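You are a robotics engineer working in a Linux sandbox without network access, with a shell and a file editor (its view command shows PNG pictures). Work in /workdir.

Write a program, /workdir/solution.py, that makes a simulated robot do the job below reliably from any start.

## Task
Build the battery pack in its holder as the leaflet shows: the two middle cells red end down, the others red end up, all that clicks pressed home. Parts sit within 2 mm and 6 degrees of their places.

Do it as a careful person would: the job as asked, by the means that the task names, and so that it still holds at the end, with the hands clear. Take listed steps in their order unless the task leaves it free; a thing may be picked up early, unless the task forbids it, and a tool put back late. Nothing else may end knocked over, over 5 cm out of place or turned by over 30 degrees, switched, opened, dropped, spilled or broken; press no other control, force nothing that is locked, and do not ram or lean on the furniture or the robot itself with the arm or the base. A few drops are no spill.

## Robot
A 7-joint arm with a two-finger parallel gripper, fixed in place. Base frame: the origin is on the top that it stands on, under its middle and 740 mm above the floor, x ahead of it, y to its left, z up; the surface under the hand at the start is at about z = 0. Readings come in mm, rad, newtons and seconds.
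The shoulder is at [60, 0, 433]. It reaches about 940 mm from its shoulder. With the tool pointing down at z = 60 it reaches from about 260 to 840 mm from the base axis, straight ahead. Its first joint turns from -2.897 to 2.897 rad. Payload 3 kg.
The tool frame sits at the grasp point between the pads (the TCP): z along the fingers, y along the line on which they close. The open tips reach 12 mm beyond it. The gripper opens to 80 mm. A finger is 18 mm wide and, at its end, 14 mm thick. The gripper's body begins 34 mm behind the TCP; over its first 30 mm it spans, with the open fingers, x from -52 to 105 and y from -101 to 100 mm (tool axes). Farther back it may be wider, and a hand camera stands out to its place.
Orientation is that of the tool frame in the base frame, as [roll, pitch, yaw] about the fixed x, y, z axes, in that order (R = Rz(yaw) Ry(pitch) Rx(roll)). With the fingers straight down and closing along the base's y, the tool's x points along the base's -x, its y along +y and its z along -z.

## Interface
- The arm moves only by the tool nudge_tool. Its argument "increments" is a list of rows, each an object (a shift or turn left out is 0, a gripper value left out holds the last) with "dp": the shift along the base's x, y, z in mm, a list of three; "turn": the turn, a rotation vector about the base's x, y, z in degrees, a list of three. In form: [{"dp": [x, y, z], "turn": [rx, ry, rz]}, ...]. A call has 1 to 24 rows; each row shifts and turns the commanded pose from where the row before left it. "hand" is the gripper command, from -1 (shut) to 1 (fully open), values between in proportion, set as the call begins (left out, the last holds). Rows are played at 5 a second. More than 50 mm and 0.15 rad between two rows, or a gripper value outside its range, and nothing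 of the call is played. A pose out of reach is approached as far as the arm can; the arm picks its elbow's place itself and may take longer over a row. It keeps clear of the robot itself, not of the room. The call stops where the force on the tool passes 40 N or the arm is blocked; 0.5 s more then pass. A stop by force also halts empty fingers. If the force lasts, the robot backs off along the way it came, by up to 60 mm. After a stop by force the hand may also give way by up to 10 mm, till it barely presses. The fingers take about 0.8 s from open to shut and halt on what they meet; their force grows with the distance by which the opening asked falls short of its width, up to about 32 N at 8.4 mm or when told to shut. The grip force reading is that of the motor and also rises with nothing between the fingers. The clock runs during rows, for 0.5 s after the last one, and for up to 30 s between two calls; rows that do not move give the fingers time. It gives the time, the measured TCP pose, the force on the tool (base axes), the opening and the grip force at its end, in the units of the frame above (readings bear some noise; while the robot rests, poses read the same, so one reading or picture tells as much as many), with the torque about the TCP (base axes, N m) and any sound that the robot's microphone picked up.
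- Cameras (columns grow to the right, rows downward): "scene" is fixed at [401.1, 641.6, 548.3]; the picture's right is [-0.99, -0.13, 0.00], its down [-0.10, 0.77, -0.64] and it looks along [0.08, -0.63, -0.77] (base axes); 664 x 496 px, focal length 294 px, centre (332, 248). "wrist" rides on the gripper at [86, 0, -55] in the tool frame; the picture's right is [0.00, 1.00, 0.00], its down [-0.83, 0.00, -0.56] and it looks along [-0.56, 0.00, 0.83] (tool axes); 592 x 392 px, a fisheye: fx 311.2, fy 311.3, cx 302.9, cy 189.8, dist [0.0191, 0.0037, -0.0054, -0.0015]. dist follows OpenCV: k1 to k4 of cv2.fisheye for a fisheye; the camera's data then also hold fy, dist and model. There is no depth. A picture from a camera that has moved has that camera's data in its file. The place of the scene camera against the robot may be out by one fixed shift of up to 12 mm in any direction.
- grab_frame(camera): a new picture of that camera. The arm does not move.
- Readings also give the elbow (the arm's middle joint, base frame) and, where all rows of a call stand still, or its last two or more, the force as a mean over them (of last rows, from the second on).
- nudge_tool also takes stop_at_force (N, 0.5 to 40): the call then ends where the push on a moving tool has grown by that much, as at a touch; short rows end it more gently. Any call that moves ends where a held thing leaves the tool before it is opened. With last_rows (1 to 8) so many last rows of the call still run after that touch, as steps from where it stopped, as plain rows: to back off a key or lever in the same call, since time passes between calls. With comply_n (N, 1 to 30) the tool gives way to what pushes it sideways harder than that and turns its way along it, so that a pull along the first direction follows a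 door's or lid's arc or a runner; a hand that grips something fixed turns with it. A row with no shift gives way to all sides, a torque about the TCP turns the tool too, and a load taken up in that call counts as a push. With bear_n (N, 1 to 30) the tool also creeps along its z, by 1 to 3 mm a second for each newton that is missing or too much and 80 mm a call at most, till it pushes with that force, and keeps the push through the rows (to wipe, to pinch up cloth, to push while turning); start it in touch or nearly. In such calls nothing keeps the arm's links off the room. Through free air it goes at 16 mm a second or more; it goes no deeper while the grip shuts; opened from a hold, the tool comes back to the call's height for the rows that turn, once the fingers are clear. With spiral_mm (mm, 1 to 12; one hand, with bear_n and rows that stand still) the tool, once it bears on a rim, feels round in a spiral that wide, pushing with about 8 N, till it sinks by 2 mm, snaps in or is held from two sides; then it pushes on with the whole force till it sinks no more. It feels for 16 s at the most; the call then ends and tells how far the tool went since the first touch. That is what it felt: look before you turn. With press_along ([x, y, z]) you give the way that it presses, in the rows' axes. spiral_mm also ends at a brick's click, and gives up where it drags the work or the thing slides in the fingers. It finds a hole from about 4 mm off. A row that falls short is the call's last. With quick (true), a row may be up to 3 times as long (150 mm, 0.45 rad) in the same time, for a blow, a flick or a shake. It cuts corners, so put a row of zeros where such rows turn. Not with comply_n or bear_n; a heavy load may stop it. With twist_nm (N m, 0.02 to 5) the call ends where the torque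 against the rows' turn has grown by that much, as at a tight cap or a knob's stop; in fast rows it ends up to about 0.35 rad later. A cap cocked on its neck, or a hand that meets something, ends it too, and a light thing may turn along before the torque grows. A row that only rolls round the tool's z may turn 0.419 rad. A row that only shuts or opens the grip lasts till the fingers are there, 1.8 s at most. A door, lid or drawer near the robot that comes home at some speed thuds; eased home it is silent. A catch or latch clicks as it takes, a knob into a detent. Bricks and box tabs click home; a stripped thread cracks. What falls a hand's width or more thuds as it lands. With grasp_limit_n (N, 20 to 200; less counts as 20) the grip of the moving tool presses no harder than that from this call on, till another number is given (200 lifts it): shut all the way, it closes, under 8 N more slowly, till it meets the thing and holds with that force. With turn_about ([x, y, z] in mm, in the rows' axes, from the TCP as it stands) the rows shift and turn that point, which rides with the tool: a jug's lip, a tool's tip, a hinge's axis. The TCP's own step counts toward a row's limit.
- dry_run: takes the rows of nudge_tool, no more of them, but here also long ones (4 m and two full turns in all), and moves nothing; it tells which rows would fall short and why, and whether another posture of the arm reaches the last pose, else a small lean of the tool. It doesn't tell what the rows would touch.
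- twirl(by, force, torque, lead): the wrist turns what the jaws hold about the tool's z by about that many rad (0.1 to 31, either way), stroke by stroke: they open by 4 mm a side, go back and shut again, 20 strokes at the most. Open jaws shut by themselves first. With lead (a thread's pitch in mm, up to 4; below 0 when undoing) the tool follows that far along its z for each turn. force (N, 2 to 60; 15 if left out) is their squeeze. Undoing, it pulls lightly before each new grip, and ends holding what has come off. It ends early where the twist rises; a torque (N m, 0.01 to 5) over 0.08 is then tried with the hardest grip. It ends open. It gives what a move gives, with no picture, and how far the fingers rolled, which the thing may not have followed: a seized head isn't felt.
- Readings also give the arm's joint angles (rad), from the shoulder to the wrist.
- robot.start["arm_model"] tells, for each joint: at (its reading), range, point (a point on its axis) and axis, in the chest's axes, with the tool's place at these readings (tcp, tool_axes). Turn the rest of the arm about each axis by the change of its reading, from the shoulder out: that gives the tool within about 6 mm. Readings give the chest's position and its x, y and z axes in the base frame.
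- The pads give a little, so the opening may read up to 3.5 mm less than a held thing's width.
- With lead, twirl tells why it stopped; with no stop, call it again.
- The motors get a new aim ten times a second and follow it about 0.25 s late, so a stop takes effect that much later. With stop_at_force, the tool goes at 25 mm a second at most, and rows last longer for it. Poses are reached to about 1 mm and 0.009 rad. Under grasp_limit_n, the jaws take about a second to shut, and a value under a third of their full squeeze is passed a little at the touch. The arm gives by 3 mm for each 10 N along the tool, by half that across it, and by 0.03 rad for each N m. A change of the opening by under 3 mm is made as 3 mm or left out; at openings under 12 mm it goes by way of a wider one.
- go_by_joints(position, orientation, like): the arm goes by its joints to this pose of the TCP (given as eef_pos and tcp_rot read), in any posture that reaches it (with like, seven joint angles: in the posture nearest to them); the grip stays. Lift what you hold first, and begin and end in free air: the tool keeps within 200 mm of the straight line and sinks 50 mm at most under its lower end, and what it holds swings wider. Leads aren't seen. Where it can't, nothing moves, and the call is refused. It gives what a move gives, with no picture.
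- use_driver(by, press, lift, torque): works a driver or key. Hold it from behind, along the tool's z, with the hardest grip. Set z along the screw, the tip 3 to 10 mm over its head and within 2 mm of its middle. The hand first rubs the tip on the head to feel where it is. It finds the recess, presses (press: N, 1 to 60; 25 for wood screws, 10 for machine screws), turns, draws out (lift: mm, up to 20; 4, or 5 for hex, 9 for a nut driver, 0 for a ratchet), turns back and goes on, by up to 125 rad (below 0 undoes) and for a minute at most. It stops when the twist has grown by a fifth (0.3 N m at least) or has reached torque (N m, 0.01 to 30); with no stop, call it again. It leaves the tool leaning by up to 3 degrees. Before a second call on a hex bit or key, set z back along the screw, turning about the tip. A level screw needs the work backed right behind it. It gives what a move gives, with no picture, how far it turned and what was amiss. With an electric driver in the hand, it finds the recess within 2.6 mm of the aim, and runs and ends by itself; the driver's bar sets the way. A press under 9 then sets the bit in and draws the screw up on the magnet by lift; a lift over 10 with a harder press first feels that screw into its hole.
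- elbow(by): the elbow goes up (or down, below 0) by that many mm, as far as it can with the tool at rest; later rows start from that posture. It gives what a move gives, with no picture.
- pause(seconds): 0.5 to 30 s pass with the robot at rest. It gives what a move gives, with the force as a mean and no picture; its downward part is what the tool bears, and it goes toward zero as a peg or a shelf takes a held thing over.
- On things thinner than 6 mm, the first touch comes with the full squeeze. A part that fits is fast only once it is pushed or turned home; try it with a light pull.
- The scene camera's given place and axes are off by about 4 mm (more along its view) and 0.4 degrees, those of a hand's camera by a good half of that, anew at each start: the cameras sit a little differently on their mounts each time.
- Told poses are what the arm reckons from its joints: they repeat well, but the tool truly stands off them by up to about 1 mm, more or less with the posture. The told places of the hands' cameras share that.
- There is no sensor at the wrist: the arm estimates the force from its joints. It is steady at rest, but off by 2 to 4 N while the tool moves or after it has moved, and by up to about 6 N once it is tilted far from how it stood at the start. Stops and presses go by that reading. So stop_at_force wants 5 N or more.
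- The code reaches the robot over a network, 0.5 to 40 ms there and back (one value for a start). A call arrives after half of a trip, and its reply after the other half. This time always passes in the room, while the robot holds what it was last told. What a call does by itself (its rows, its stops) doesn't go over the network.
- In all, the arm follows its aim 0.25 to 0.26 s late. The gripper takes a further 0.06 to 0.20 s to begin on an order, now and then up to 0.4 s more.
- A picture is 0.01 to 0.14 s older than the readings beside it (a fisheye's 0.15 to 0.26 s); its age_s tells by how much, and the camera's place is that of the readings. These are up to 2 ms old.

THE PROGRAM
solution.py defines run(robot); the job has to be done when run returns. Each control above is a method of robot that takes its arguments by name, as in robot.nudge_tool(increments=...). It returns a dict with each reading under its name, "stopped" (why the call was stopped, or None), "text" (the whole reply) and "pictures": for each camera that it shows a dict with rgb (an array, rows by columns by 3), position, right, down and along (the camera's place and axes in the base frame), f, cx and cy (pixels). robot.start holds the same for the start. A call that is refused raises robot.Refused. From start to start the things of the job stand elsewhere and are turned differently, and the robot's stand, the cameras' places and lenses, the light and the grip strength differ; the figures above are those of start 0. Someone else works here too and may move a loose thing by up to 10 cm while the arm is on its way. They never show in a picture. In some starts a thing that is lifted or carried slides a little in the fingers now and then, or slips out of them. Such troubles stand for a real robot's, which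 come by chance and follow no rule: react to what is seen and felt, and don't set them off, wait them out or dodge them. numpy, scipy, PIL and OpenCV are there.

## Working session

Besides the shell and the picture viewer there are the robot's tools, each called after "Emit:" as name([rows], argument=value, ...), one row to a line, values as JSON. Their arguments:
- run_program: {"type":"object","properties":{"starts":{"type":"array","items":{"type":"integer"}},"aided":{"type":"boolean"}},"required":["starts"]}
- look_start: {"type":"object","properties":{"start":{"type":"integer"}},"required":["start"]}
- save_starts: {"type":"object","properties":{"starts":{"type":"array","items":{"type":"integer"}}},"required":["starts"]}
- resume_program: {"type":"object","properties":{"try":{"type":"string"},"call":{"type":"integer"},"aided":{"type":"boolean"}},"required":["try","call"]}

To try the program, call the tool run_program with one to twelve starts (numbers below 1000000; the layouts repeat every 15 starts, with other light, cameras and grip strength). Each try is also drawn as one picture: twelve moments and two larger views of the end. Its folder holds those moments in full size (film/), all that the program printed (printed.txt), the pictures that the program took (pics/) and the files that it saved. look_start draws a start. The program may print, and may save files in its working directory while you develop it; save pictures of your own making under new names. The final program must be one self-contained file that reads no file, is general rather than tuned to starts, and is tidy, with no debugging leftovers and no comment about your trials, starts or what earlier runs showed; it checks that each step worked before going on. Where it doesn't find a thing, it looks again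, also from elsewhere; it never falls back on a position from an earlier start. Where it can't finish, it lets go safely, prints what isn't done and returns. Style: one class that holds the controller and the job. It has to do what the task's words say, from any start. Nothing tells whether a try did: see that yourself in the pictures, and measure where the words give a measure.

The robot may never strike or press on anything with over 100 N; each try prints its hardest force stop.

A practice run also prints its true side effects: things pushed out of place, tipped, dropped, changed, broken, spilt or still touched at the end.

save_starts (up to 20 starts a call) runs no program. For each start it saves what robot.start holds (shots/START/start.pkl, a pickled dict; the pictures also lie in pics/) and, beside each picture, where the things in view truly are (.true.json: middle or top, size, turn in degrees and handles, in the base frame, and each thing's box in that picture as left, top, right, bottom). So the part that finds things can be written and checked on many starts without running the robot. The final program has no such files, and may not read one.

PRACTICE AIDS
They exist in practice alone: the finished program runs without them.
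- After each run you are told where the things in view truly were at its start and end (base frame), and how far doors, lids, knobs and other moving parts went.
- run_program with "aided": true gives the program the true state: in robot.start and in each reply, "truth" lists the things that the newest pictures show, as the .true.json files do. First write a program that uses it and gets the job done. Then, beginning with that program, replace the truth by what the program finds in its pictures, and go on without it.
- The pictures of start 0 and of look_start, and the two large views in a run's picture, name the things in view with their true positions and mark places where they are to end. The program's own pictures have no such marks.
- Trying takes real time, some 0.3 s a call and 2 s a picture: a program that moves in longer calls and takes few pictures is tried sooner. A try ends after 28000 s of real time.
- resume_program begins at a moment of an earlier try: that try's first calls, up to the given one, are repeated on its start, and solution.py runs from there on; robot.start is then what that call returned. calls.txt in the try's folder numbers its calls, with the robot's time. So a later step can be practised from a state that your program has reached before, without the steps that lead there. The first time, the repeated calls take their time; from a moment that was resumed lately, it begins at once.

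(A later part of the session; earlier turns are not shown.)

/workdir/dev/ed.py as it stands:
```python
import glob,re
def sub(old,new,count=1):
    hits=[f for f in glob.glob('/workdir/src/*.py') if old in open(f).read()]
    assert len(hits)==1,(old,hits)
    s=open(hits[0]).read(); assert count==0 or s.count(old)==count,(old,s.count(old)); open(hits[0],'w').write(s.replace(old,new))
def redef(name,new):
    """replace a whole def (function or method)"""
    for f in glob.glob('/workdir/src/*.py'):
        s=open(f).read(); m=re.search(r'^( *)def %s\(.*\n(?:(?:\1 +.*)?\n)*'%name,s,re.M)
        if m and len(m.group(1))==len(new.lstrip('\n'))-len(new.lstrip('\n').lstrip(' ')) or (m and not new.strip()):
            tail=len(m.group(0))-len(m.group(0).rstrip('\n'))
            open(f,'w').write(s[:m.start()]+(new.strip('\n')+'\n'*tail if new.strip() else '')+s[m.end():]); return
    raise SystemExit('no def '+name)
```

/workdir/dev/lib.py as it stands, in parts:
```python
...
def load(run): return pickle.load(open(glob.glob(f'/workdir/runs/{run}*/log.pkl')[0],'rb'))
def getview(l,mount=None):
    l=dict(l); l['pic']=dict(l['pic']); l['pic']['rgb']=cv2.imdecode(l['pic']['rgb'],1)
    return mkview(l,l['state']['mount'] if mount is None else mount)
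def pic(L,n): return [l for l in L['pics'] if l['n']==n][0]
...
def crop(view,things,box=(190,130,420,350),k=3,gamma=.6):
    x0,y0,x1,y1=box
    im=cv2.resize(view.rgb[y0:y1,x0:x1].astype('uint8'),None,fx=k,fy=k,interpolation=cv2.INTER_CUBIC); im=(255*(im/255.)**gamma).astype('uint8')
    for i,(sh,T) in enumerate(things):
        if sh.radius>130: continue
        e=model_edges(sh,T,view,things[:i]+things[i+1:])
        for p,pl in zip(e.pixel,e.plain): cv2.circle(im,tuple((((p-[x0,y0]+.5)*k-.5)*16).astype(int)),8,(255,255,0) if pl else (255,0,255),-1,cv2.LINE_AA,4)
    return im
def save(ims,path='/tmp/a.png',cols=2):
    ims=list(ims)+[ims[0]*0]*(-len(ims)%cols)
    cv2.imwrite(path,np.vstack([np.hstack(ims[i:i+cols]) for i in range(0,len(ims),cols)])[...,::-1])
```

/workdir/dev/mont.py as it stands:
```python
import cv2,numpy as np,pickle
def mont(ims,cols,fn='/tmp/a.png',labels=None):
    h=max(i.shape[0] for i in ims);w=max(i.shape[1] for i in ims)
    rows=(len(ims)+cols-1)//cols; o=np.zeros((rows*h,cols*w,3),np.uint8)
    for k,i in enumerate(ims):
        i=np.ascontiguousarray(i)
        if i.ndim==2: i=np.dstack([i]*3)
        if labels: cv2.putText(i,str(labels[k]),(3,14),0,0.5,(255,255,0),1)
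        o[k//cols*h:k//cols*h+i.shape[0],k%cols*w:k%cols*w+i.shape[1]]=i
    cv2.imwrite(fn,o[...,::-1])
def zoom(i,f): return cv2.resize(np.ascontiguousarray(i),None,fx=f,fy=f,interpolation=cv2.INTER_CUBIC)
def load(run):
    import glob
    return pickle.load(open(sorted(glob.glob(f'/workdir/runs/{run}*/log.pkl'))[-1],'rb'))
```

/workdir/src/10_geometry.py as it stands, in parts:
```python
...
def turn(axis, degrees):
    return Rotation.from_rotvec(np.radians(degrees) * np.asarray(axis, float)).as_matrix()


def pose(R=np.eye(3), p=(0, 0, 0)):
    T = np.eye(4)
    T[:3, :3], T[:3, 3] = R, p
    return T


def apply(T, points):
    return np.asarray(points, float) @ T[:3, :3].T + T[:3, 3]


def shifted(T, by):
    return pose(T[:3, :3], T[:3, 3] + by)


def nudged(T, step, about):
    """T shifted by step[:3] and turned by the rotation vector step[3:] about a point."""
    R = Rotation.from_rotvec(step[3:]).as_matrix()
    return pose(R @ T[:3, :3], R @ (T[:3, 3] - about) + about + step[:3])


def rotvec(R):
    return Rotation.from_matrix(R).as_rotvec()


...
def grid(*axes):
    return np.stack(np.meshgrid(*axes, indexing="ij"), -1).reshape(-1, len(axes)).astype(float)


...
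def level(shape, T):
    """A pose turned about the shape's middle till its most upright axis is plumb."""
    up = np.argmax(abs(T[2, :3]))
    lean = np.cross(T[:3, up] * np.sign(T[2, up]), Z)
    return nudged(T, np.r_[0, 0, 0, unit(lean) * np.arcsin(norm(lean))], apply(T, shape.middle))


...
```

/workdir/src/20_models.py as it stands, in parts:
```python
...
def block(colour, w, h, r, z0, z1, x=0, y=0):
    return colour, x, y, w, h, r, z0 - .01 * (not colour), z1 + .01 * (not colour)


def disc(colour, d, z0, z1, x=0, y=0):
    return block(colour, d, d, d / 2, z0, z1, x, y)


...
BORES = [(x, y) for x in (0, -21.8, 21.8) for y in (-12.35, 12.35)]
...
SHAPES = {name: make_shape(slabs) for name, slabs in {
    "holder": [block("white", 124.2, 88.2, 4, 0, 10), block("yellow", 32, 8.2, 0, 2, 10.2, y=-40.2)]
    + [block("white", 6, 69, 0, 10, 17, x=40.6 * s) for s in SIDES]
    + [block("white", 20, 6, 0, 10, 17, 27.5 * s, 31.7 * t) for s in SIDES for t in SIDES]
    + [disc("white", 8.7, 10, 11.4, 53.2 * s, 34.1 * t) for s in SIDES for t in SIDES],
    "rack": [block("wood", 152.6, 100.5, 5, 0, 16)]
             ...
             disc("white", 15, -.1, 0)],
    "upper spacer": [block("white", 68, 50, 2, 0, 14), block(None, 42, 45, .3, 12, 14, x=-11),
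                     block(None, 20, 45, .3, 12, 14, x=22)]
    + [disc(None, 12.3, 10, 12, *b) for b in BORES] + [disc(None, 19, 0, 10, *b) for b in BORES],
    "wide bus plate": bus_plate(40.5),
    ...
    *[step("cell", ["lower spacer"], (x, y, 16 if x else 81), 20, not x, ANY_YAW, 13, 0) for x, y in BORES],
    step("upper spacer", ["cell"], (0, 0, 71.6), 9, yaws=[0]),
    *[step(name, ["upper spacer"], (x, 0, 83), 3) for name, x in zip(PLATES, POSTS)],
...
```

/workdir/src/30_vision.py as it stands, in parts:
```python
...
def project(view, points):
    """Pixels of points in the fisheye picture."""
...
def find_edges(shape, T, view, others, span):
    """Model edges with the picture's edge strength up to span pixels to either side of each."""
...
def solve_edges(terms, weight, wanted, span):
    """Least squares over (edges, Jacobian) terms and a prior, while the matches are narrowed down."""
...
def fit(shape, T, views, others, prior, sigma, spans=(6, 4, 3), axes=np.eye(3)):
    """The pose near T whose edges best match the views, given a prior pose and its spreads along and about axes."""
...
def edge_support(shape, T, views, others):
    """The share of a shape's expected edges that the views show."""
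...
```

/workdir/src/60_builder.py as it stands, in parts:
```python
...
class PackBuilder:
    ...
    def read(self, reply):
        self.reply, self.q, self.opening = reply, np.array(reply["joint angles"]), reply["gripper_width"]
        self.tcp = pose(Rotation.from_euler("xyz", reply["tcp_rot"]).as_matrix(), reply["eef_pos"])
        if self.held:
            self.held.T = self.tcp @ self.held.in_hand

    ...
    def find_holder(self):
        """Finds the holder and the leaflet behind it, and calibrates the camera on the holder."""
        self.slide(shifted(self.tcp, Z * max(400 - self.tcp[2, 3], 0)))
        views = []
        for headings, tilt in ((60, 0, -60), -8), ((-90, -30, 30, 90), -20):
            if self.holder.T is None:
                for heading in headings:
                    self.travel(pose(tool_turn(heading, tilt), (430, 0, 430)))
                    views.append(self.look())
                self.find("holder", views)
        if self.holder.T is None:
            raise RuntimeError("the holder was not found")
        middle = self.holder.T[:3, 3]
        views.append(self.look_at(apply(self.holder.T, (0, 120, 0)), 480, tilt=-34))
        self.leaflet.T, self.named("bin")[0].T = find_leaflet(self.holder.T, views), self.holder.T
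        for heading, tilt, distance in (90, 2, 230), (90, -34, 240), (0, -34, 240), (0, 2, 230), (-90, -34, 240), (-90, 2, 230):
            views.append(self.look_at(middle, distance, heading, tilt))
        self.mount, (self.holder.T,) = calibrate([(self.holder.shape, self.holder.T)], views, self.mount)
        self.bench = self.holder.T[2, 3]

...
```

```bash
cd /workdir && cut -c1-200 runs/019_start1/printed.txt | head -175
```

```text
  find_holder@0 holder c=[499.2  54.8   8. ] up=[-0. -0.  1.] yaw 0.1 mount [-1.7 -1.   0.6] [0.  0.1 0.2] leaflet [  7. 248.   5.] [8s]
  survey@37 missing [] [76s]
  locate@63 board c=[467.8  58.8  20.3] up=[0.18 0.03 0.98] yaw 170.2 truth d=[-0.2 -0.2 -0.7] yaw 170.0 tilt 10 
  plan_shift@71 w 8 gap 6 tcp(part) [-24.4   0.   16.5] tilt 11 cam +2 -> [699. -25.  -1.] up [0. 0. 1.] 
  pick@71 w 6.8 off [-0.   0.  -0.1] [ 0.  -0.  -0.1] 
    hold@85 still 0.75 [-0.5 -0.2 -0.4] [-0.  -0.1 -0.1] | slid 0.75 [-0.3 -0.3 -0.7] [ 0.3  0.  -0.1] | true [-0.7  0.  -0.7] 
=== do 0 foot call 89 t 139
  locate@89 foot c=[ 627.3 -115.7    5.1] up=[-0.  0.  1.] yaw -102.4 truth d=[-0.7  0.3 -0.9] yaw 77.0 tilt 0 
  plan_insertion@97 w 56 gap 6 tcp(part) [ 0.  -0.  16.3] tilt 0 cam -0 -> [499.  55.   9.] up [0. 0. 1.] 
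  pick@97 w 55.2 off [ 0.   0.  -0.1] [ 0.   0.1 -0.2] 
    hold@111 still 0.82 [-0.3  0.1 -0.2] [-0.1 -0.3  0. ] | slid 0.87 [-0.9  0.1  0.2] [-0.2 -0.5  0. ] | true [-0.4 -0.2 -0.1] 
    base [ 0.5  0.4 -0. ] -0.2
    hold@114 still 0.79 [-0. -0.  0.] [-0.  -0.1 -0. ] | slid 0.83 [-0.3  0.   0.3] [-0.1 -0.1 -0. ] | true [-0.6 -0.6 -0.5] 
    base [0.5 0.1 0. ] -0.3
    sunk@116 [0.  0.4 5.1] F [-0.4 -0.5  0.6]
      117 nudge_tool {'bear_n': 10, 'spiral_mm': 3, 'press_along': [0, 0, -1]} [499.1  55.2  25.4] F [-1.1  0.9  0.4] w 55.2 stopped in row 3: it sank and bears agai 
    spiral@117 [-0.4  0.2 -0.2] F [-1.1  0.9  0.4]
    inspect@126 q 0.62 [-0.1  0.1 -0. ] [ 0.1  0.4 -0.5]  d=[-0.8 -0.1 -1. ] yaw -1.0 tilt 0
=== do 1 lower spacer call 126 t 188
  locate@126 lower spacer c=[724.6 196.    8.8] up=[-0.  0.  1.] yaw -169.5 truth d=[-0.4 -0.  -1.2] yaw 10.0 tilt 0 
  plan_insertion@133 w 50 gap 6 tcp(part) [ 0.  -0.  19.4] tilt 0 cam -0 -> [499.  55.  15.] up [0. 0. 1.] 
  pick@133 w 49.8 off [ 0.3  0.  -0.5] [ 0.1 -0.   0.3] 
    hold@148 still 0.78 [-0.2  0.  -0.1] [-0.1 -0.4 -0.1] | slid 0.79 [-0.2  0.   0. ] [-0.1 -0.6 -0.1] | true [-0.1 -0.1 -0.9] 
    base [ 0.1  0.4 -0.2] -0.4
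    hold@151 still 0.75 [ 0.  -0.   0.1] [-0.2 -0.2 -0. ] | slid 0.75 [-0.   0.   0.1] [-0.3 -0.2 -0. ] | true [-0.8 -0.8 -0.6] 
    base [-0.3 -0.7 -0. ] -0.2
    sunk@153 [ 0.8  0.6 -0.1] F [0.  0.4 0.2]
    inspect@161 q 0.55 [-0.1 -0.3 -0.8] [ 0.1 -0.5 -0.4]  d=[-0.8  0.9 -0.5] yaw 0.0 tilt 0
=== do 2 cell call 161 t 230
  locate@161 cell c=[466.2 173.2  32.5] up=[ 0. -0.  1.] yaw 179.8 truth d=[-0.8  0.2 -0.5] yaw 16.0 tilt 0 
  plan_shift@168 w 18 gap 6 tcp(part) [ 0.   0.  56.8] tilt 0 cam +0 -> [459. 215.  -0.] up [0. 0. 1.] 
  pick@168 w 18.1 off [ 0.6 -0.1  0.6] [-0.1 -0.1  0.1] 
    hold@180 still 0.95 [-0.  0. -0.] [ 0.1 -0.1 -0. ] | slid 0.95 [-0.   0.  -0.1] [ 0.1 -0.2  0. ] | true [ 0.2 -1.2 -0.4] 
  locate@184 cell c=[459.2 215.   32.4] up=[ 0. -0.  1.] yaw 178.3 truth d=[-0.8  0.  -0.6] yaw 105.0 tilt 0 
  plan_shift@190 w 18 gap 6 tcp(part) [ 2.1  8.  57.7] tilt 45 cam -45 -> [ 614. -137.    9.] up [ 0.  1. -0.] 
  pick@190 w 17.2 off [ 0.3 -0.   0.1] [-0.2  0.1 -0.2] 
    hold@210 still 0.79 [-0.1  0.1 -0.1] [-0.2 -0.3  0.2] | slid 0.97 [-0.5  0.1 -0.4] [-0.1 -5.2  0.5] | true [ 0.7 -0.4 -0.1] SLID
  locate@214 cell c=[ 619.9 -105.     8.3] up=[-0.  1.  0.] yaw 169.4 truth d=[-0.1 -0.  -0.7] yaw 169.0 tilt 90 
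  plan_shift@222 w 18 gap 6 tcp(part) [ 0.   9.2 23.3] tilt 45 cam +45 -> [ 620. -105.   65.] up [ 0.  0. -1.] 
  pick@222 w 17.0 off [-0.3 -0.  -0.4] [ 0. -0. -0.] 
      235 go_by_joints {} [ 617.6 -112.9   90.4] F [ 0.1 -1.2 -0.2] w 0.0 the held thing left the tool; the comman 
  !! put_down the cell slipped out of the fingers
  !! do the cell slipped out of the fingers
=== do 2 cell call 236 t 328
  search@236 cell c=[ 619.8 -106.4    9.3] up=[ 0. -1. -0.] yaw -5.9 truth d=[-1.2  0.6  0.3] yaw 174.0 tilt 90 [6s]
  locate@236 cell c=[ 620.1 -106.5    8.2] up=[ 0. -1.  0.] yaw -5.7 truth d=[-0.9  0.5 -0.8] yaw 174.0 tilt 90 [8s]
  plan_shift@248 w 18 gap 6 tcp(part) [ 0.  -9.2 23.3] tilt 45 cam +45 -> [ 620. -105.   65.] up [ 0. -0. -1.] 
  pick@248 w 16.9 off [-0.2 -0.   0.2] [-0.1 -0.1 -0.1] 
    hold@265 still 0.97 [-0.3  0.   0.2] [ 0.   0.8 -0.1] | slid 0.98 [-0.8  0.   0.6] [ 0.   0.4 -0.1] | true [ 0.2 -0.4 -1.2] 
  locate@269 cell c=[ 620.  -105.6   31.9] up=[ 0.  0. -1.] yaw -100.8 truth d=[-1.   0.4 -1.1] yaw 45.0 tilt 180 
  plan_insertion@277 w 18 gap 6 tcp(part) [0.  0.  8.2] tilt 0 cam +0 -> [499.  43.  80.] up [ 0. -0. -1.] 
  pick@277 w 18.2 off [-0.4 -0.  -0.5] [0.1 0.2 0.1] 
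    hold@289 still 0.84 [-0.3  0.2 -0.2] [-0.3 -0.   0.2] | slid 0.88 [-1.3  0.1  0.5] [-0.5  2.2  0.1] | true [-0.2  0.7 -1.2] 
    base [-0.4 -0.  -0.2] -0.5
    hold@292 still 0.85 [ 0.  0. -0.] [ 0.1  0.1 -0. ] | slid 0.90 [-0.9 -0.   0.5] [-0.1  2.1  0. ] | true [-0.6 -0.4 -1. ] 
    base [-0.5  0.3 -0.2] -0.6
    sunk@294 [ 0.3  0.3 13. ] F [-0.9 -0.2  0.2]
    inspect@302 q 0.54 [-0.4  0.2 -0.7] [-0.9  0.4 -0. ]  d=[-0.7 -0.4 -1. ] yaw -6.0 tilt 180
=== do 3 cell call 302 t 412
  locate@302 cell c=[422.8 -79.9  32.2] up=[ 0. -0.  1.] yaw -179.8 truth d=[-0.2  0.1 -0.8] yaw -41.0 tilt 0 
  plan_shift@309 w 18 gap 6 tcp(part) [-4.6  8.  41.7] tilt 45 cam -45 -> [626. -73.   9.] up [-0.  1. -0.] 
  pick@309 w 16.9 off [ 0.6  0.1 -0.1] [-0.1 -0.1 -0.2] 
    hold@325 still 0.92 [-0.4  0.1 -0.4] [-0.3  0.1  0.3] | slid 0.94 [ 0.3  0.1 -0.8] [-0.1  0.9  0.5] | true [ 1.2  0.2 -1.1] 
  locate@329 cell c=[ 623.3 -105.     8.7] up=[0. 1. 0.] yaw -10.8 truth d=[-0.7  1.  -0.3] yaw -11.0 tilt 90 
  plan_shift@337 w 18 gap 6 tcp(part) [ 0.   7.8 24.7] tilt 45 cam +45 -> [ 620. -105.   65.] up [ 0.  0. -1.] 
  pick@337 w 16.8 off [-0.1  0.   0.7] [ 0.1 -0.   0.1] 
    hold@355 still 0.90 [-0.4 -0.  -0.1] [ 0.1 -0.1 -0.1] | slid 0.98 [-1.2  0.   1. ] [ 0.   0.7 -0.2] | true [-0.6 -0.4 -0.4] 
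  locate@359 cell c=[ 620. -105.   32.] up=[-0. -0. -1.] yaw 79.4 truth d=[-1.  0. -1.] yaw -96.0 tilt 180 
  plan_insertion@367 w 18 gap 6 tcp(part) [0.  0.  8.2] tilt 0 cam +0 -> [499.  67.  80.] up [-0.  0. -1.] 
  pick@367 w 18.2 off [-0.1  0.   0.2] [-0.1  0.  -0.1] 
    hold@381 still 0.78 [0.  0.1 0. ] [-0.2 -0.   0.1] | slid 0.82 [-1.3  0.1  0.8] [-0.3  2.2  0.1] | true [ 0.1  0.5 -0.9] 
    base [-0.6  0.7 -0.2] -0.1
    hold@384 still 0.76 [0. 0. 0.] [-0.1  0.   0.1] | slid 0.78 [-1.2  0.   0.8] [-0.2  2.2  0. ] | true [-0.1  1.  -0.1] 
    base [-0.7  0.3 -0.1] -0.2
    sunk@386 [ 0.9  0.3 13.2] F [0.  0.5 0.9]
    inspect@394 q 0.53 [ 0.1  0.9 -0.9] [ 0.1  0.8 -0. ]  d=[-0.8 -0.7 -1. ] yaw -176.0 tilt 180
=== do 4 cell call 394 t 532
  locate@394 cell c=[270.3 253.3  32.8] up=[0. 0. 1.] yaw -179.9 truth d=[-0.7 -0.7 -0.2] yaw 156.0 tilt 0 
  plan_insertion@401 w 18 gap 6 tcp(part) [ 0.   0.  51.8] tilt 0 cam +0 -> [477.  43.  15.] up [0. 0. 1.] [4s]
  pick@401 w 17.9 off [0.1 0.  0.2] [0. 0. 0.] 
    hold@417 still 0.91 [-0.1 -0.   0. ] [ 0.1 -0.  -0.1] | slid 0.91 [-0.5 -0.   0.4] [ 0.1  0.2 -0. ] | true [-0.6  0.  -0.3] 
    base [-1.2  0.6  0. ] -0.3
    hold@420 still 0.91 [0. 0. 0.] [-0.   0.1  0. ] | slid 0.91 [-0.1  0.   0.2] [-0.   0.3  0. ] | true [-0.7 -0.4 -0.5] 
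    base [-1.   0.4  0.1] -0.0
    sunk@422 [ 0.2  0.1 13.6] F [0.3 1.2 0.9]
    inspect@430 q 0.66 [-1.   0.4 -0.1] [-0.5  0.7 -0. ]  d=[ 0.5 -0.4 -1. ] yaw 125.0 tilt 0
=== do 5 cell call 430 t 575
  locate@430 cell c=[266.1 146.1  36.7] up=[0. 0. 1.] yaw 179.8 truth d=[-0.9  0.1 -0.3] yaw -7.0 tilt 0 
  plan_shift@438 w 18 gap 6 tcp(part) [ 2.4 -4.1 50.4] tilt 15 cam +15 -> [459. 215.  -0.] up [ 0. -0.  1.] 
  pick@438 w 17.6 off [0.5 0.1 0. ] [ 0.2 -0.1 -0.2] 
    hold@458 still 0.92 [-0.1 -0.1 -0.1] [ 0.7 -0.  -0.1] | slid 0.92 [-0.2 -0.   0. ] [ 0.5 -0.1  0.5] | true [-0.5  0.5 -1.1] 
  locate@462 cell c=[459.4 215.   32.4] up=[ 0. -0.  1.] yaw -91.7 truth d=[-0.6 -0.  -0.6] yaw 172.0 tilt 0 
  plan_insertion@469 w 18 gap 6 tcp(part) [ 0.  -0.  67.8] tilt 0 cam +0 -> [477.  67.  15.] up [0. 0. 1.] 
  pick@469 w 17.0 off [ 0.7 -0.1  0. ] [-0.1  0.   0. ] 
    hold@483 still 0.78 [-0.3  0.3 -0.2] [-0.3  0.1  0.1] | slid 0.77 [-0.8  0.3  0.3] [-0.3  0.4  0. ] | true [-1.3  0.2 -0.8] 
    base [-0.9  0.8 -0.1] -0.6
    hold@486 still 0.85 [0. 0. 0.] [-0.1  0.1  0.1] | slid 0.85 [-0.2  0.1  0.4] [-0.1  0.3  0. ] | true [-0.9  0.2 -0.1] 
    base [-1.   1.1 -0.1] -0.7
    sunk@488 [ 0.6 -0.1 13. ] F [-0.6  0.5  0.4]
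    inspect@496 q 0.68 [-0.   0.9  0.4] [-0.2 -0.6  0. ]  d=[-0.6 -0.7 -1. ] yaw 85.0 tilt 0
=== do 6 cell call 496 t 657
  locate@496 cell c=[281.2  96.6  37. ] up=[ 0. -0.  1.] yaw -180.0 truth d=[-0.8 -0.4 -0. ] yaw -17.0 tilt 0 
  plan_shift@506 w 18 gap 6 tcp(part) [-3.4  3.4 50.4] tilt 15 cam +15 -> [459. 215.  -0.] up [-0.  0.  1.] 
  pick@506 w 17.9 off [ 0.1 -0.2  0.3] [-0.2  0.1 -0.1] 
    hold@520 still 0.92 [-0.2  0.1 -0.2] [ 0.7 -0.  -0.1] | slid 0.93 [-0.6  0.2  0.3] [0.5 0.1 0.5] | true [-0.3  0.5  0. ] 
  locate@524 cell c=[458.7 215.2  32.4] up=[-0.  0.  1.] yaw 73.3 truth d=[-1.3  0.2 -0.6] yaw -34.0 tilt 0 
  plan_insertion@531 w 18 gap 6 tcp(part) [-0.   0.  56.8] tilt 0 cam +0 -> [521.  43.  15.] up [-0. -0.  1.] 
  pick@531 w 18.3 off [ 0.1  0.  -0.2] [ 0.  -0.1  0. ] 
    hold@545 still 0.92 [-0.3 -0.  -0.1] [ 0.  -0.4 -0. ] | slid 0.93 [-1.3  0.1  0.6] [-0.1 -0.5 -0. ] | true [-1.  -0.5 -0.2] 
    base [-1.   1.2  0. ] 0.0
    hold@548 still 0.92 [ 0.1 -0.1  0.2] [ 0.1  0.5 -0. ] | slid 0.91 [-0.2 -0.   0.5] [0.1 0.9 0. ] | true [-1.  -0.1 -0.4] 
    base [-0.9  1.   0.1] 0.3
    sunk@550 [ 0.1  0.  12.7] F [-0.6  1.3  1.6]
    inspect@558 q 0.68 [-0.9  1.3  0.3] [ 0.5 -0.1 -0. ]  d=[ 0.1 -1.3 -1. ] yaw -107.0 tilt 0
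=== do 7 cell call 558 t 732
  locate@558 cell c=[235.7  82.6  36.6] up=[0. 0. 1.] yaw -179.8 truth d=[-0.3 -0.4 -0.4] yaw 47.0 tilt 0 
  plan_shift@564 w 18 gap 6 tcp(part) [-4.1  2.4 50.4] tilt 15 cam +15 -> [459. 215.  -0.] up [0. 0. 1.] 
  pick@564 w 17.6 off [ 0.3 -0.1  0.9] [-0.1  0.   0. ] 
    hold@582 still 0.93 [-0.  -0.  -0.1] [ 1.1  0.2 -0.2] | slid 0.90 [ 0.8 -0.1 -0.9] [ 0.9 -0.1  0.9] | true [ 0.9 -0.7 -0.7] 
  locate@586 cell c=[459.8 214.3  32.3] up=[ 0. -0.  1.] yaw -121.5 truth d=[-1.2  0.3 -0.7] yaw -162.0 tilt 0 
  plan_insertion@593 w 18 gap 6 tcp(part) [ 0.  -0.  67.8] tilt 0 cam +0 -> [521.  67.  15.] up [ 0. -0.  1.] 
  pick@593 w 17.0 off [-0.1  0.1 -0.3] [ 0.1 -0.2 -0.1] 
    hold@607 still 0.78 [0.9 0.1 0.7] [ 0.1 -0.5 -0. ] | slid 0.91 [-1.   0.   3.1] [-0.  -0.2 -0. ] | true [-0.8 -0.3  2.1] SLID
    base [-0.6  0.7 -0.1] -0.3
    hold@610 still 0.89 [0.1 0.  0. ] [-0.1  0.3  0. ] | slid 0.90 [ 0.6 -0.  -0.2] [0.  0.8 0. ] | true [ 0.8 -0.3 -0.9] 
    base [-0.9  0.7 -0.2] -0.4
    sunk@612 [ 0.6 -0.3 13.4] F [ 2.  -0.7  0.9]
    inspect@620 q 0.61 [-0.3  0.8  0.2] [ 0.  -0.6 -0. ]  d=[ 0.  -0.6 -1.1] yaw -164.0 tilt 0
=== do 8 upper spacer call 620 t 812
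  locate@620 upper spacer c=[876.5 122.5   5.5] up=[-0. -0.  1.] yaw -13.7 truth d=[-0.5  0.5 -1.5] yaw -14.0 tilt 0 
  plan_shift@627 w 50 gap 6 tcp(part) [-4.6  0.  18. ] tilt 22 cam -22 -> [ 620. -105.   -1.] up [-0.  0.  1.] 
  pick@627 w 49.8 off [ 0.5 -0.1 -0.5] [-0.3  0.  -0. ] 
    hold@642 still 0.74 [-0.8  0.3 -0.6] [-0.3  0.2  0.2] | slid 0.84 [-2.   0.5 -0.1] [-0.1  0.5  0.1] | true [-0.5 -0.2 -2.6] SLID
  locate@646 upper spacer c=[ 619.9 -106.9    5.8] up=[ 0. -0.  1.] yaw -101.0 truth d=[-1.1  0.1 -1.2] yaw 79.0 tilt 0 
  plan_insertion@653 w 50 gap 6 tcp(part) [-0.   0.  15.4] tilt 0 cam -0 -> [499.  55.  71.] up [-0. -0.  1.] 
  pick@653 w 49.8 off [-0.3 -0.1 -0. ] [-0.2 -0.   0.1] 
    hold@666 still 0.68 [-0.  -0.3  0. ] [ 0.   0.2 -0.2] | slid 0.73 [-1.   0.2  0.9] [ 0.  -0.7  0.1] | true [-0.2 -0.1 -0.9] 
    base [-0.2  0.4 -0. ] -0.0
    hold@669 still 0.72 [-0. -0. -0.] [-0.  0. -0.] | slid 0.76 [-1.   0.4  0.9] [-0.  -0.9  0.2] | true [ 0.6  0.3 -1.1] 
    base [0.  0.8 0. ] 0.0
    sunk@671 [0.3 0.2 0. ] F [ 0.3 -0.3  2.1]
    inspect@679 q 0.74 [-0.6  0.7 -0.5] [-1.1 -0.3 -0.4]  d=[ 0.3 -1.  -0.9] yaw 180.0 tilt 0
=== do 9 wide bus plate call 679 t 896
  locate@679 wide bus plate c=[ 511.1 -115.4    8.3] up=[-0.  0.  1.] yaw 22.9 truth d=[-0.9  0.6  0.3] yaw -157.0 tilt 0 
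  plan_insertion@685 w 8 gap 6 tcp(part) [-0.  0. 17.] tilt 0 cam +0 -> [488.  55.  82.] up [-0. -0.  1.] 
  pick@685 w 6.8 off [ 0.3 -0.   0.3] [-0. -0.  0.] 
    hold@698 still 0.90 [0.  0.1 0.1] [-0.2 -0.2  0.5] | slid 0.90 [-0.4  0.2  0.5] [ 0.1 -1.3  0.6] | true [-0.2  0.5 -0.6] 
    base [-0.4  1.6 -0.2] -0.2
    hold@701 still 0.91 [-0.2  0.1 -0.1] [-0. -0. -0.] | slid 0.91 [-0.7  0.2  0.4] [ 0.4 -0.4  0. ] | true [ 0.1  0.5 -0.8] 
    base [-0.3  1.3  0.1] -0.1
    sunk@703 [0.9 0.5 3.3] F [-0.1  0.1  2.1]
    spiral@704 [ 1.9 -1.9  2.9] F [-1.7  1.   5.7]
    hold@708 still 0.89 [-0.1  0.1 -0.1] [ 0.5  0.1 -1.6] | slid 0.92 [-0.   0.1 -0.2] [ 0.2  0.5 -2.1] | true [ 1.  -0.1 -0.9] 
    base [ 0.2 -0.5 -0.1] 0.1
    hold@711 still 0.89 [-0.  0.  0.] [ 0.  -0.1 -0.5] | slid 0.90 [-0.3  0.1  0.3] [ 0.  -0.7 -0.6] | true [-0.2 -0.1 -0.9] 
    base [-0.1 -0.  -0. ] 0.2
    sunk@713 [1.2 0.1 2.9] F [-1.   0.3  0.8]
    spiral@714 [-1.2  1.6  2.6] F [-1.  -0.5  8.7]
    hold@718 still 0.89 [-0.2 -0.1 -0.2] [ 0.6 -0.1 -1.4] | slid 0.89 [ 0.1 -0.2 -0.5] [ 0.1  0.3 -2. ] | true [ 0.7 -0.4 -0.7] 
    base [-0.4  1.1 -0.2] -1.1
    hold@721 still 0.88 [-0.  0.  0.] [ 0.   0.1 -0.7] | slid 0.89 [-0.1 -0.   0. ] [-0.2  0.5 -0.9] | true [ 0.   0.2 -0.7] 
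    base [-0.3  1.2  0.1] -1.1
    sunk@723 [1.  0.4 2.8] F [-0.7  1.1  1.7]
    spiral@724 [ 2.7 -0.7  2.6] F [-1.3  1.3  7.9]
  !! insert the wide bus plate would not go in
  !! do the wide bus plate would not go in
    hold@729 still 0.89 [-0.2 -0.1 -0.2] [ 0.  -0.4  0.1] | slid 0.90 [-0.1 -0.1 -0.3] [ 0.1 -0.7  0.2] | true [ 0.8 -0.7 -1.2] 
=== do 9 wide bus plate call 734 t 1005
  locate@734 wide bus plate c=[ 511.2 -116.2    7.4] up=[-0.  0.  1.] yaw 23.6 truth d=[-0.8 -0.2 -0.6] yaw -157.0 tilt 0 
  plan_insertion@741 w 8 gap 6 tcp(part) [-0.  0. 17.] tilt 0 cam +0 -> [488.  55.  82.] up [-0. -0.  1.] 
  pick@741 w 6.8 off [ 0.7 -0.   0.1] [-0.1  0.1  0. ] 
    hold@755 still 0.88 [-0.2  0.2 -0.2] [0.  0.1 0.4] | slid 0.88 [-0.2  0.2 -0.2] [0.1 0.3 0.5] | true [ 0.6 -0.1 -0.4] 
    base [ 1.3  0.8 -0.1] -0.2
    hold@758 still 0.90 [-0.  0.  0.] [ 0.1 -0.1 -0. ] | slid 0.91 [-0.2  0.1  0.2] [ 0.3 -0.4  0.1] | true [0.1 0.1 0.2] 
    base [1.4 0.9 0.1] -0.2
```

```bash
cd /workdir && head -3 runs/019_start13/printed.txt | cut -c1-200; cat > /tmp/s.py <<'E'
exec(open('/workdir/dev/lib.py').read())
L=load('019_start0'); S=pickle.loads(L['states'][37,'survey']); H=[t for t in S['things'] if t['name']=='holder'][0]['T']
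ims=[]
for l in L['pics'][4:10]:
    v=getview(l,S['mount']); c=project(v,H[:3,3]).astype(int); x0,y0=c[0]-110,c[1]-100
    ims.append(crop(v,[(SHAPES['holder'],H)],(x0,y0,x0+220,y0+190),2,.9))
save(ims,cols=3)
E
python /tmp/s.py
```

```text
  find_holder@0 holder c=[ 427.4 -280.4   12.4] up=[0. 0. 1.] yaw -44.7 mount [ 2.8 -0.9 -0.5] [-0.   0.1 -0.2] leaflet [ 51. 227.   2.] [7s]
  survey@37 missing [] [78s]
  locate@63 fuse c=[ 333.5 -284.     7.5] up=[0.7  0.07 0.71] yaw 0.5 truth d=[0.5 0.  1.5] yaw 5.0 tilt 48 
```

View /tmp/a.png

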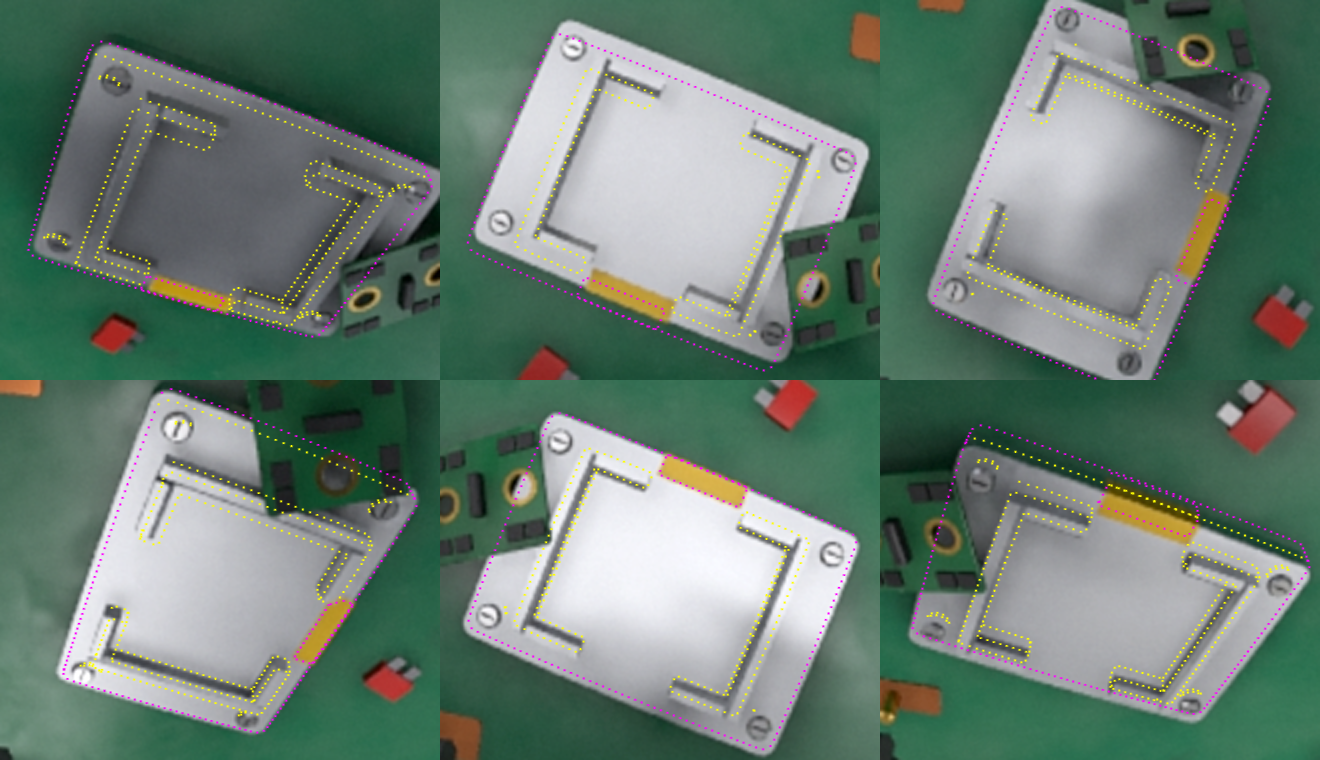

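```bash
cd /workdir && cat > /tmp/e.py <<'E'
exec(open('/workdir/dev/ed.py').read())
redef('calibrate','''
def calibrate(shape, T, views):
    """The camera's true place on the hand, and the pose of a thing that stands on the bench, from many views of it."""
    T, mount = shifted(level(shape, T), -Z * T[2, 3]), np.eye(4)
    alone = [fit(shape, T, [view], [], T, [6, 6, 2, .2, .2, 1.5], (20, 8, 3)) for view in views]
    slack = np.array([(T - P)[:3, 3] for P in alone])
    for span in (4, 4, 3, 3):
        terms = []
        for j, view in enumerate(views):
            view.T = shifted(view.told @ mount, slack[j])
            e = find_edges(shape, T, view, [], span)
            if e:
                J = np.zeros((len(e.gain), 12 + slack.size))
                J[:, :6] = -np.hstack([e.gain @ view.T[:3, :3], np.cross(e.where - view.T[:3, 3], e.gain) @ view.T[:3, :3]])
                J[:, 6:12] = np.hstack([e.gain, np.cross(e.where - T[:3, 3], e.gain)])
                J[:, 12 + 3 * j:15 + 3 * j] = -e.gain
                terms.append((e, J))
        sigma = np.r_[[2.5] * 3, [.004] * 3, 10, 10, 1, .002, .002, 1, [.5] * slack.size]
        wanted = np.r_[-mount[:3, 3], -rotvec(mount[:3, :3]), 0, 0, -T[2, 3], np.cross(T[:3, 2], Z), -slack.ravel()]
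        x = solve_edges(terms, np.diag(sigma ** -2), wanted, span)
        mount = mount @ pose(Rotation.from_rotvec(x[3:6]).as_matrix(), x[:3])
        T, slack = nudged(T, x[6:12], T[:3, 3]), slack + x[12:].reshape(-1, 3)
    for view in views:
        view.T = view.told @ mount
    return mount, T
''')
sub('self.mount, (self.holder.T,) = calibrate([(self.holder.shape, self.holder.T)], views, self.mount)','self.mount, self.holder.T = calibrate(self.holder.shape, self.holder.T, views)')
E
python /tmp/e.py; cat > /tmp/s.py <<'E'
exec(open('/workdir/dev/lib.py').read())
ims=[]
for r in ['019_start0','019_start1','019_start5','019_start13','015_start4','015_start1']:
    L=load(r); P=[l for l in L['pics'] if not l['state']['bench']][:14]
    H=[t for t in P[-1]['state']['things'] if t['name']=='holder'][0]['T']
    views=[getview(l,np.eye(4)) for l in P]; t=time.time()
    m,T=calibrate(SHAPES['holder'],H,views)
    print(r,len(P),'init',H[:3,3],'->',T[:3,3],'yaw %.2f'%np.degrees(np.arctan2(T[1,0],T[0,0])),'mount',m[:3,3],np.degrees(rotvec(m[:3,:3])),np.array([edge_support(SHAPES['holder'],T,[v],[]) for v in views]),'%.0fs'%(time.time()-t))
    if r=='019_start0':
      for v in views[4:10]:
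        c=project(v,T[:3,3]).astype(int); x0,y0=c[0]-110,c[1]-100
        ims.append(crop(v,[(SHAPES['holder'],T)],(x0,y0,x0+220,y0+190),2,.9))
save(ims,cols=3)
E
python /tmp/s.py
```

```text
019_start0 10 init [553.67 201.93  -9.53] -> [550.2  194.96  -0.22] yaw 179.93 mount [-2.92 -0.75 -0.19] [-0.24  0.01 -0.17] [0.89 0.88 0.94 0.9  0.76 0.86 0.88 0.8  0.88 0.76] 3s
019_start1 10 init [498.75  54.71   2.69] -> [499.22  54.93  -0.38] yaw 0.14 mount [-1.69 -0.99  0.48] [0.   0.13 0.17] [0.91 0.93 0.92 0.86 0.75 0.87 0.87 0.83 0.87 0.7 ] 2s
019_start5 10 init [ 525.04 -256.73   -0.33] -> [ 526.12 -252.24   -0.21] yaw 134.98 mount [0.56 0.37 2.55] [ 0.03  0.26 -0.15] [0.93 0.93 0.91 0.91 0.74 0.88 0.91 0.79 0.89 0.77] 2s
019_start13 10 init [ 426.16 -282.48    4.52] -> [ 427.84 -279.68    0.26] yaw -44.84 mount [ 2.74 -0.29  3.43] [ 0.1   0.13 -0.16] [0.   0.87 0.85 0.91 0.79 0.9  0.88 0.82 0.9  0.74] 2s
015_start4 10 init [551.91 197.98 -14.06] -> [549.8  194.74  -0.35] yaw -179.97 mount [ 0.33 -0.3  -1.87] [-0.31  0.25  0.17] [0.93 0.95 0.96 0.96 0.78 0.92 0.94 0.84 0.94 0.81] 2s
015_start1 10 init [499.1   54.67   1.67] -> [499.18  54.8   -0.52] yaw 0.12 mount [-2.03 -0.99  0.76] [0.   0.17 0.21] [0.92 0.92 0.92 0.84 0.71 0.87 0.86 0.83 0.87 0.69] 2s
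```

View /tmp/a.png

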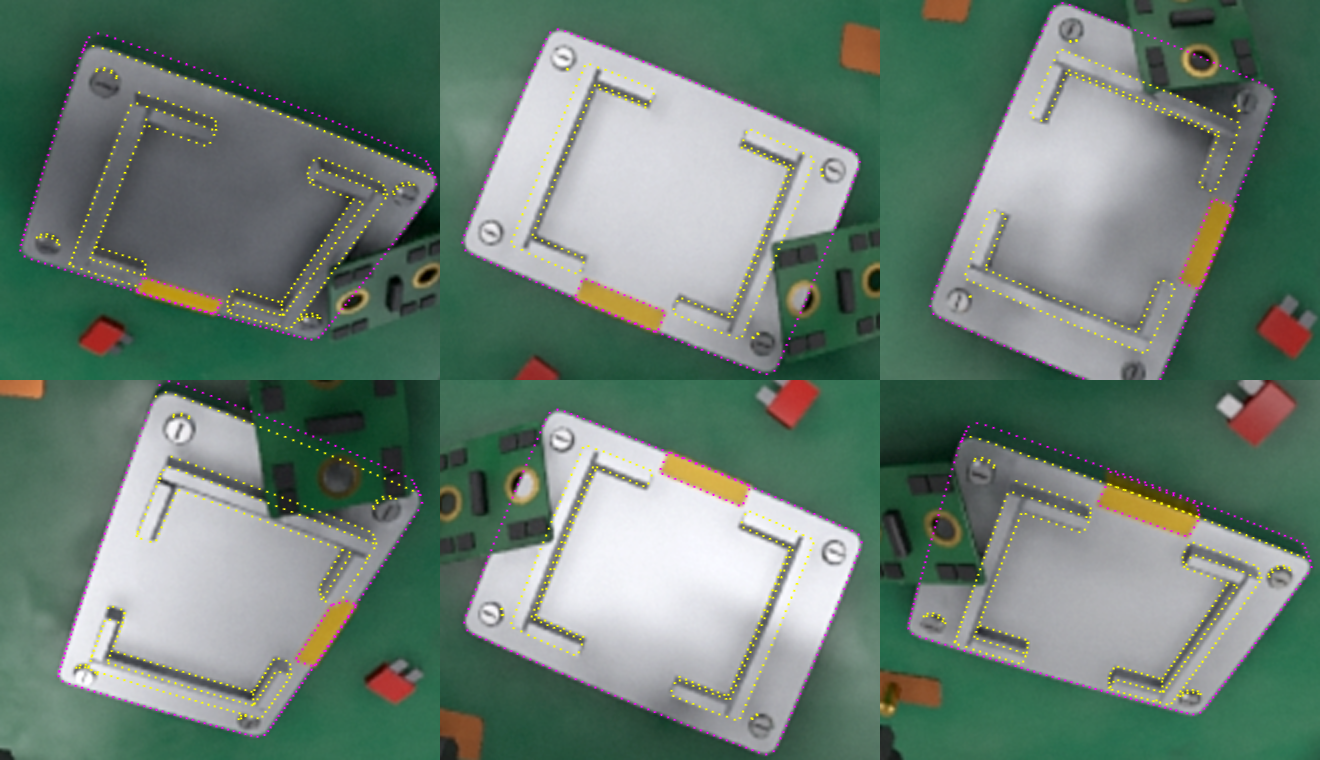

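```bash
cd /workdir && cat > /tmp/s.py <<'E'
exec(open('/workdir/dev/lib.py').read())
L=load('019_start1'); ims=[]
for n in [l['n'] for l in L['pics'] if 620<l['n']<=702]:
    l=pic(L,n); S=l['state']; t=[t for t in S['things'] if t['name']=='upper spacer'][0]; v=getview(l); T=t['T']
    g=grid(np.arange(32,-32,-.2),np.arange(-40,40,.2)); P=apply(T,np.c_[g[:,1],g[:,0],np.full(len(g),14)])
    px=project(v,P).reshape(320,400,2).astype('f'); im=cv2.remap(v.rgb,px,None,cv2.INTER_CUBIC).clip(0,255).astype('uint8'); cv2.putText(im,'%d %s'%(n,apply(inv(T),v.T[:3,3]).round()),(3,14),0,.5,(255,255,0),1); ims.append(im)
print(len(ims)); save(ims[:12],cols=4)
E
python /tmp/s.py
```

```text
16
```

View /tmp/a.png

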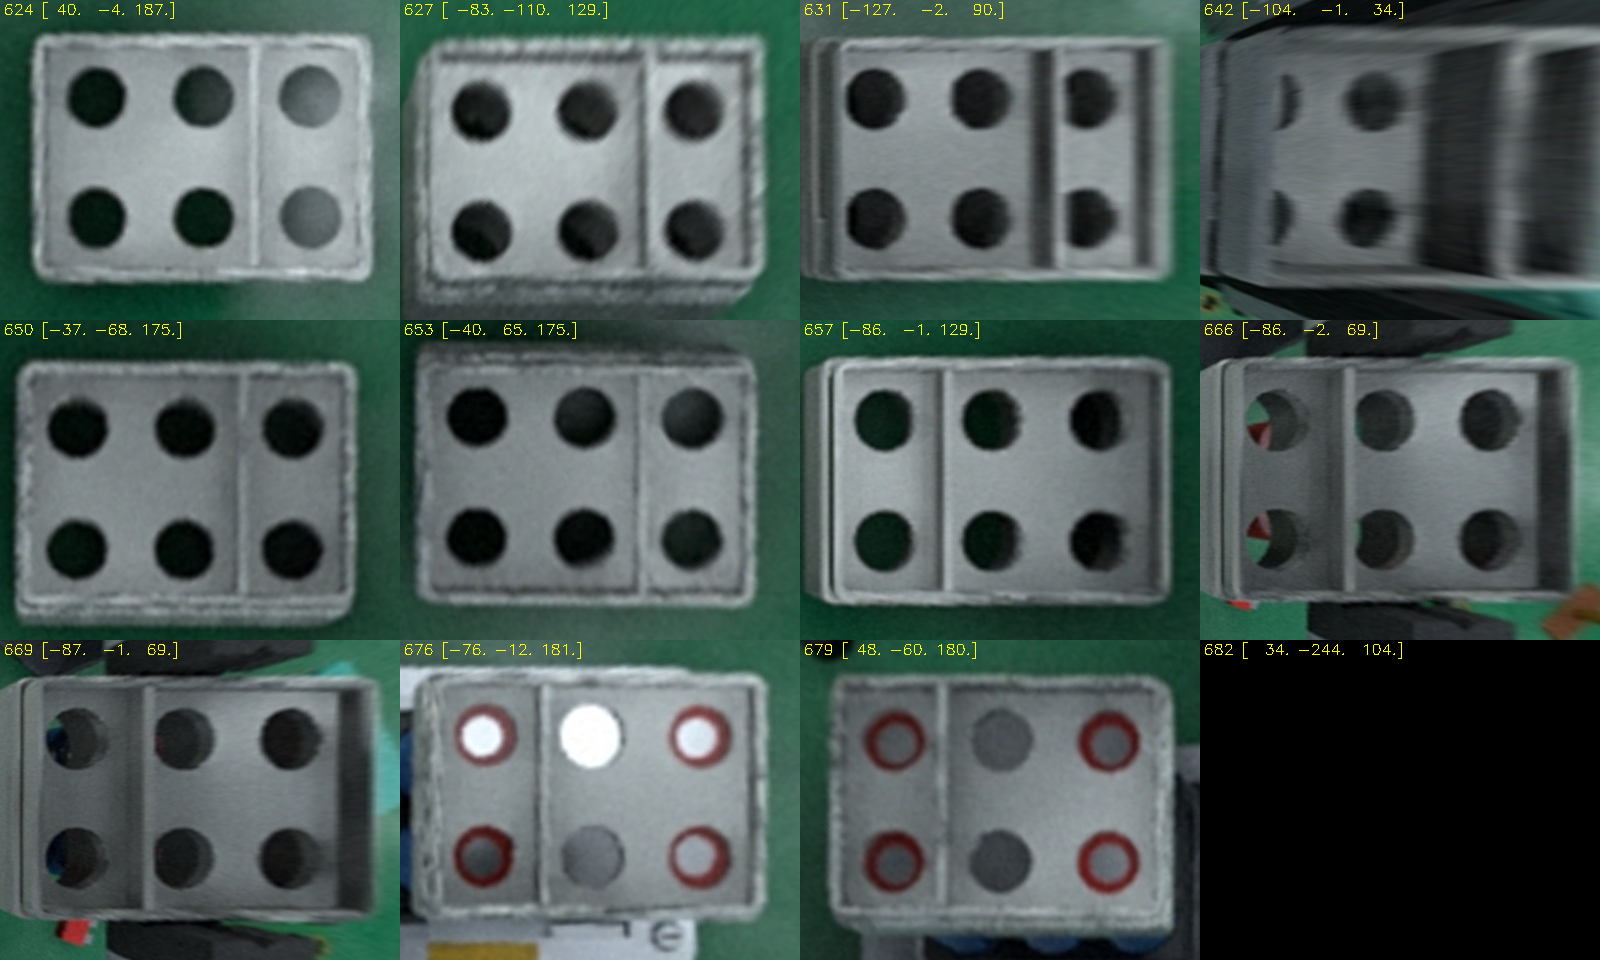

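```bash
cd /workdir && cat > /tmp/e.py <<'E'
exec(open('/workdir/dev/ed.py').read())
sub('''[block("white", 68, 50, 2, 0, 14), block(None, 42, 45, .3, 12, 14, x=-11),
                     block(None, 20, 45, .3, 12, 14, x=22)]
    + [disc(None, 12.3, 10, 12, *b) for b in BORES] + [disc(None, 19, 0, 10, *b) for b in BORES],''','''[block("white", 68, 50, 2, 0, 14), block(None, 42.2, 45.4, .3, 11, 14, x=-10.9),
                     block(None, 20.4, 45.4, .3, 11, 14, x=21.8)]
    + [disc(None, 12.1, 9, 11, *b) for b in BORES] + [disc(None, 19, 0, 9, *b) for b in BORES],''')
sub('(0, 0, 71.6)','(0, 0, 71.8)')
E
python /tmp/e.py; cat > /tmp/s.py <<'E'
exec(open('/workdir/dev/lib.py').read())
for r,name,R,a,b in [('019_start1','upper spacer',turn(Z,180),620,680),('016','upper spacer',turn(Z,180),531,707),('018','sleeve',turn(Y,180),916,1070)]:
  L=load(r); sh=SHAPES[name]
  for l in [l for l in L['pics'] if a<l['n']<=b]:
    S=l['state']; t=[t for t in S['things'] if t['name']==name][0]; v=getview(l); T=t['T']
    if T is None or norm(v.T[:3,3]-T[:3,3])>240: continue
    o=[(SHAPES[u['name']],u['T']) for u in S['things'] if u is not t and u['T'] is not None]
    T=fit(sh,T,[v],o,T,[2,2,1,.5,.5,2],(8,3,2)); T2=T@pose(R,sh.middle-R@sh.middle)
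    s1,s2=edge_support(sh,T,[v],o),edge_support(sh,T2,[v],o)
    print(r,l['n'],apply(inv(T),v.T[:3,3]).round(),'%.3f %+.3f'%(s1,s1-s2))
E
python /tmp/s.py
```

```text
019_start1 624 [ 40.  -4. 188.] 0.925 +0.020
019_start1 627 [ -84. -112.  128.] 0.844 +0.026
019_start1 631 [-129.   -1.   93.] 0.853 +0.035
019_start1 642 [-106.   -2.   32.] 0.799 +0.018
019_start1 650 [-34. -70. 174.] 0.911 +0.006
019_start1 653 [-38.  67. 175.] 0.877 +0.010
019_start1 657 [-87.  -1. 129.] 0.824 -0.030
019_start1 666 [-87.  -2.  70.] 0.676 -0.015
019_start1 669 [-87.  -2.  70.] 0.691 -0.011
019_start1 676 [-76. -13. 180.] 0.796 -0.026
019_start1 679 [ 49. -62. 180.] 0.860 -0.017
016 538 [107.  40. 109.] 0.000 +0.000
016 543 [105.  54.  62.] 0.000 +0.000
016 552 [ 73. -22. 112.] 0.789 +0.026
016 555 [ 73. -23.  94.] 0.776 -0.023
016 566 [ 73. -22.  84.] 0.701 -0.018
016 570 [ 73. -22. 144.] 0.893 +0.120
016 595 [ 78.  56. 122.] 0.845 +0.045
016 598 [ 75.  53. 111.] 0.881 +0.059
016 609 [ 75.  48. 101.] 0.778 +0.037
016 613 [ 68.  40. 159.] 0.845 +0.136
016 620 [-191.   -8.   99.] 0.000 +0.000
016 624 [-207.   10.   45.] 0.000 +0.000
016 635 [ 51. -87.   6.] 0.000 +0.000
016 643 [  45. -179.  103.] 0.000 +0.000
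016 646 [142. -88. 103.] 0.842 +0.000
016 650 [ 182. -100.   58.] 0.000 +0.000
016 659 [ 88.   0. 120.] 0.853 +0.036
016 662 [ 86.  -1. 104.] 0.875 +0.001
016 668 [ 88.  -1. 146.] 0.808 +0.000
016 671 [ 77. 111. 103.] 0.710 -0.006
016 674 [-48. 156. 104.] 0.710 +0.000
016 679 [-32. 198.  48.] 0.906 +0.000
016 689 [ 96.  -1. 113.] 0.614 -0.001
016 692 [96.  0. 94.] 0.526 +0.018
016 703 [96.  1. 76.] 0.622 -0.000
016 707 [105.   1. 138.] 0.887 -0.000
018 920 [  -5.  -96. -124.] 0.869 +0.135
018 923 [  80.  -96. -104.] 0.818 +0.154
018 927 [   2. -147.  -45.] 0.727 +0.239
018 939 [ -62.  -92. -116.] 0.472 +0.135
018 944 [ 115.  -56. -106.] 0.530 +0.052
018 951 [  -1. -171.   61.] 0.665 +0.271
018 963 [   0. -123.   23.] 0.577 -0.315
018 973 [ 77.   2. 208.] 0.755 -0.001
018 976 [-40. -65. 206.] 0.725 -0.006
018 980 [ 88.   1. 188.] 0.765 +0.000
018 991 [ 70.  22. 207.] 0.226 -0.000
018 994 [-16. -76. 207.] 0.145 -0.000
018 1003 [ 125.  -16. -104.] 0.780 +0.002
018 1006 [ 125.  -16. -104.] 0.772 +0.001
018 1013 [178.  -0.  64.] 0.959 -0.000
018 1024 [131.   1.  30.] 0.868 +0.002
018 1034 [ 27.  72. 208.] 0.720 +0.000
018 1037 [ 49. -61. 207.] 0.703 +0.007
018 1041 [ 68.  -1. 193.] 0.805 -0.004
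018 1051 [ 75.  -0. 133.] 0.731 +0.003
018 1054 [ 74.  -0. 133.] 0.737 +0.001
018 1067 [ 75.  -0. 133.] 0.738 -0.001
```

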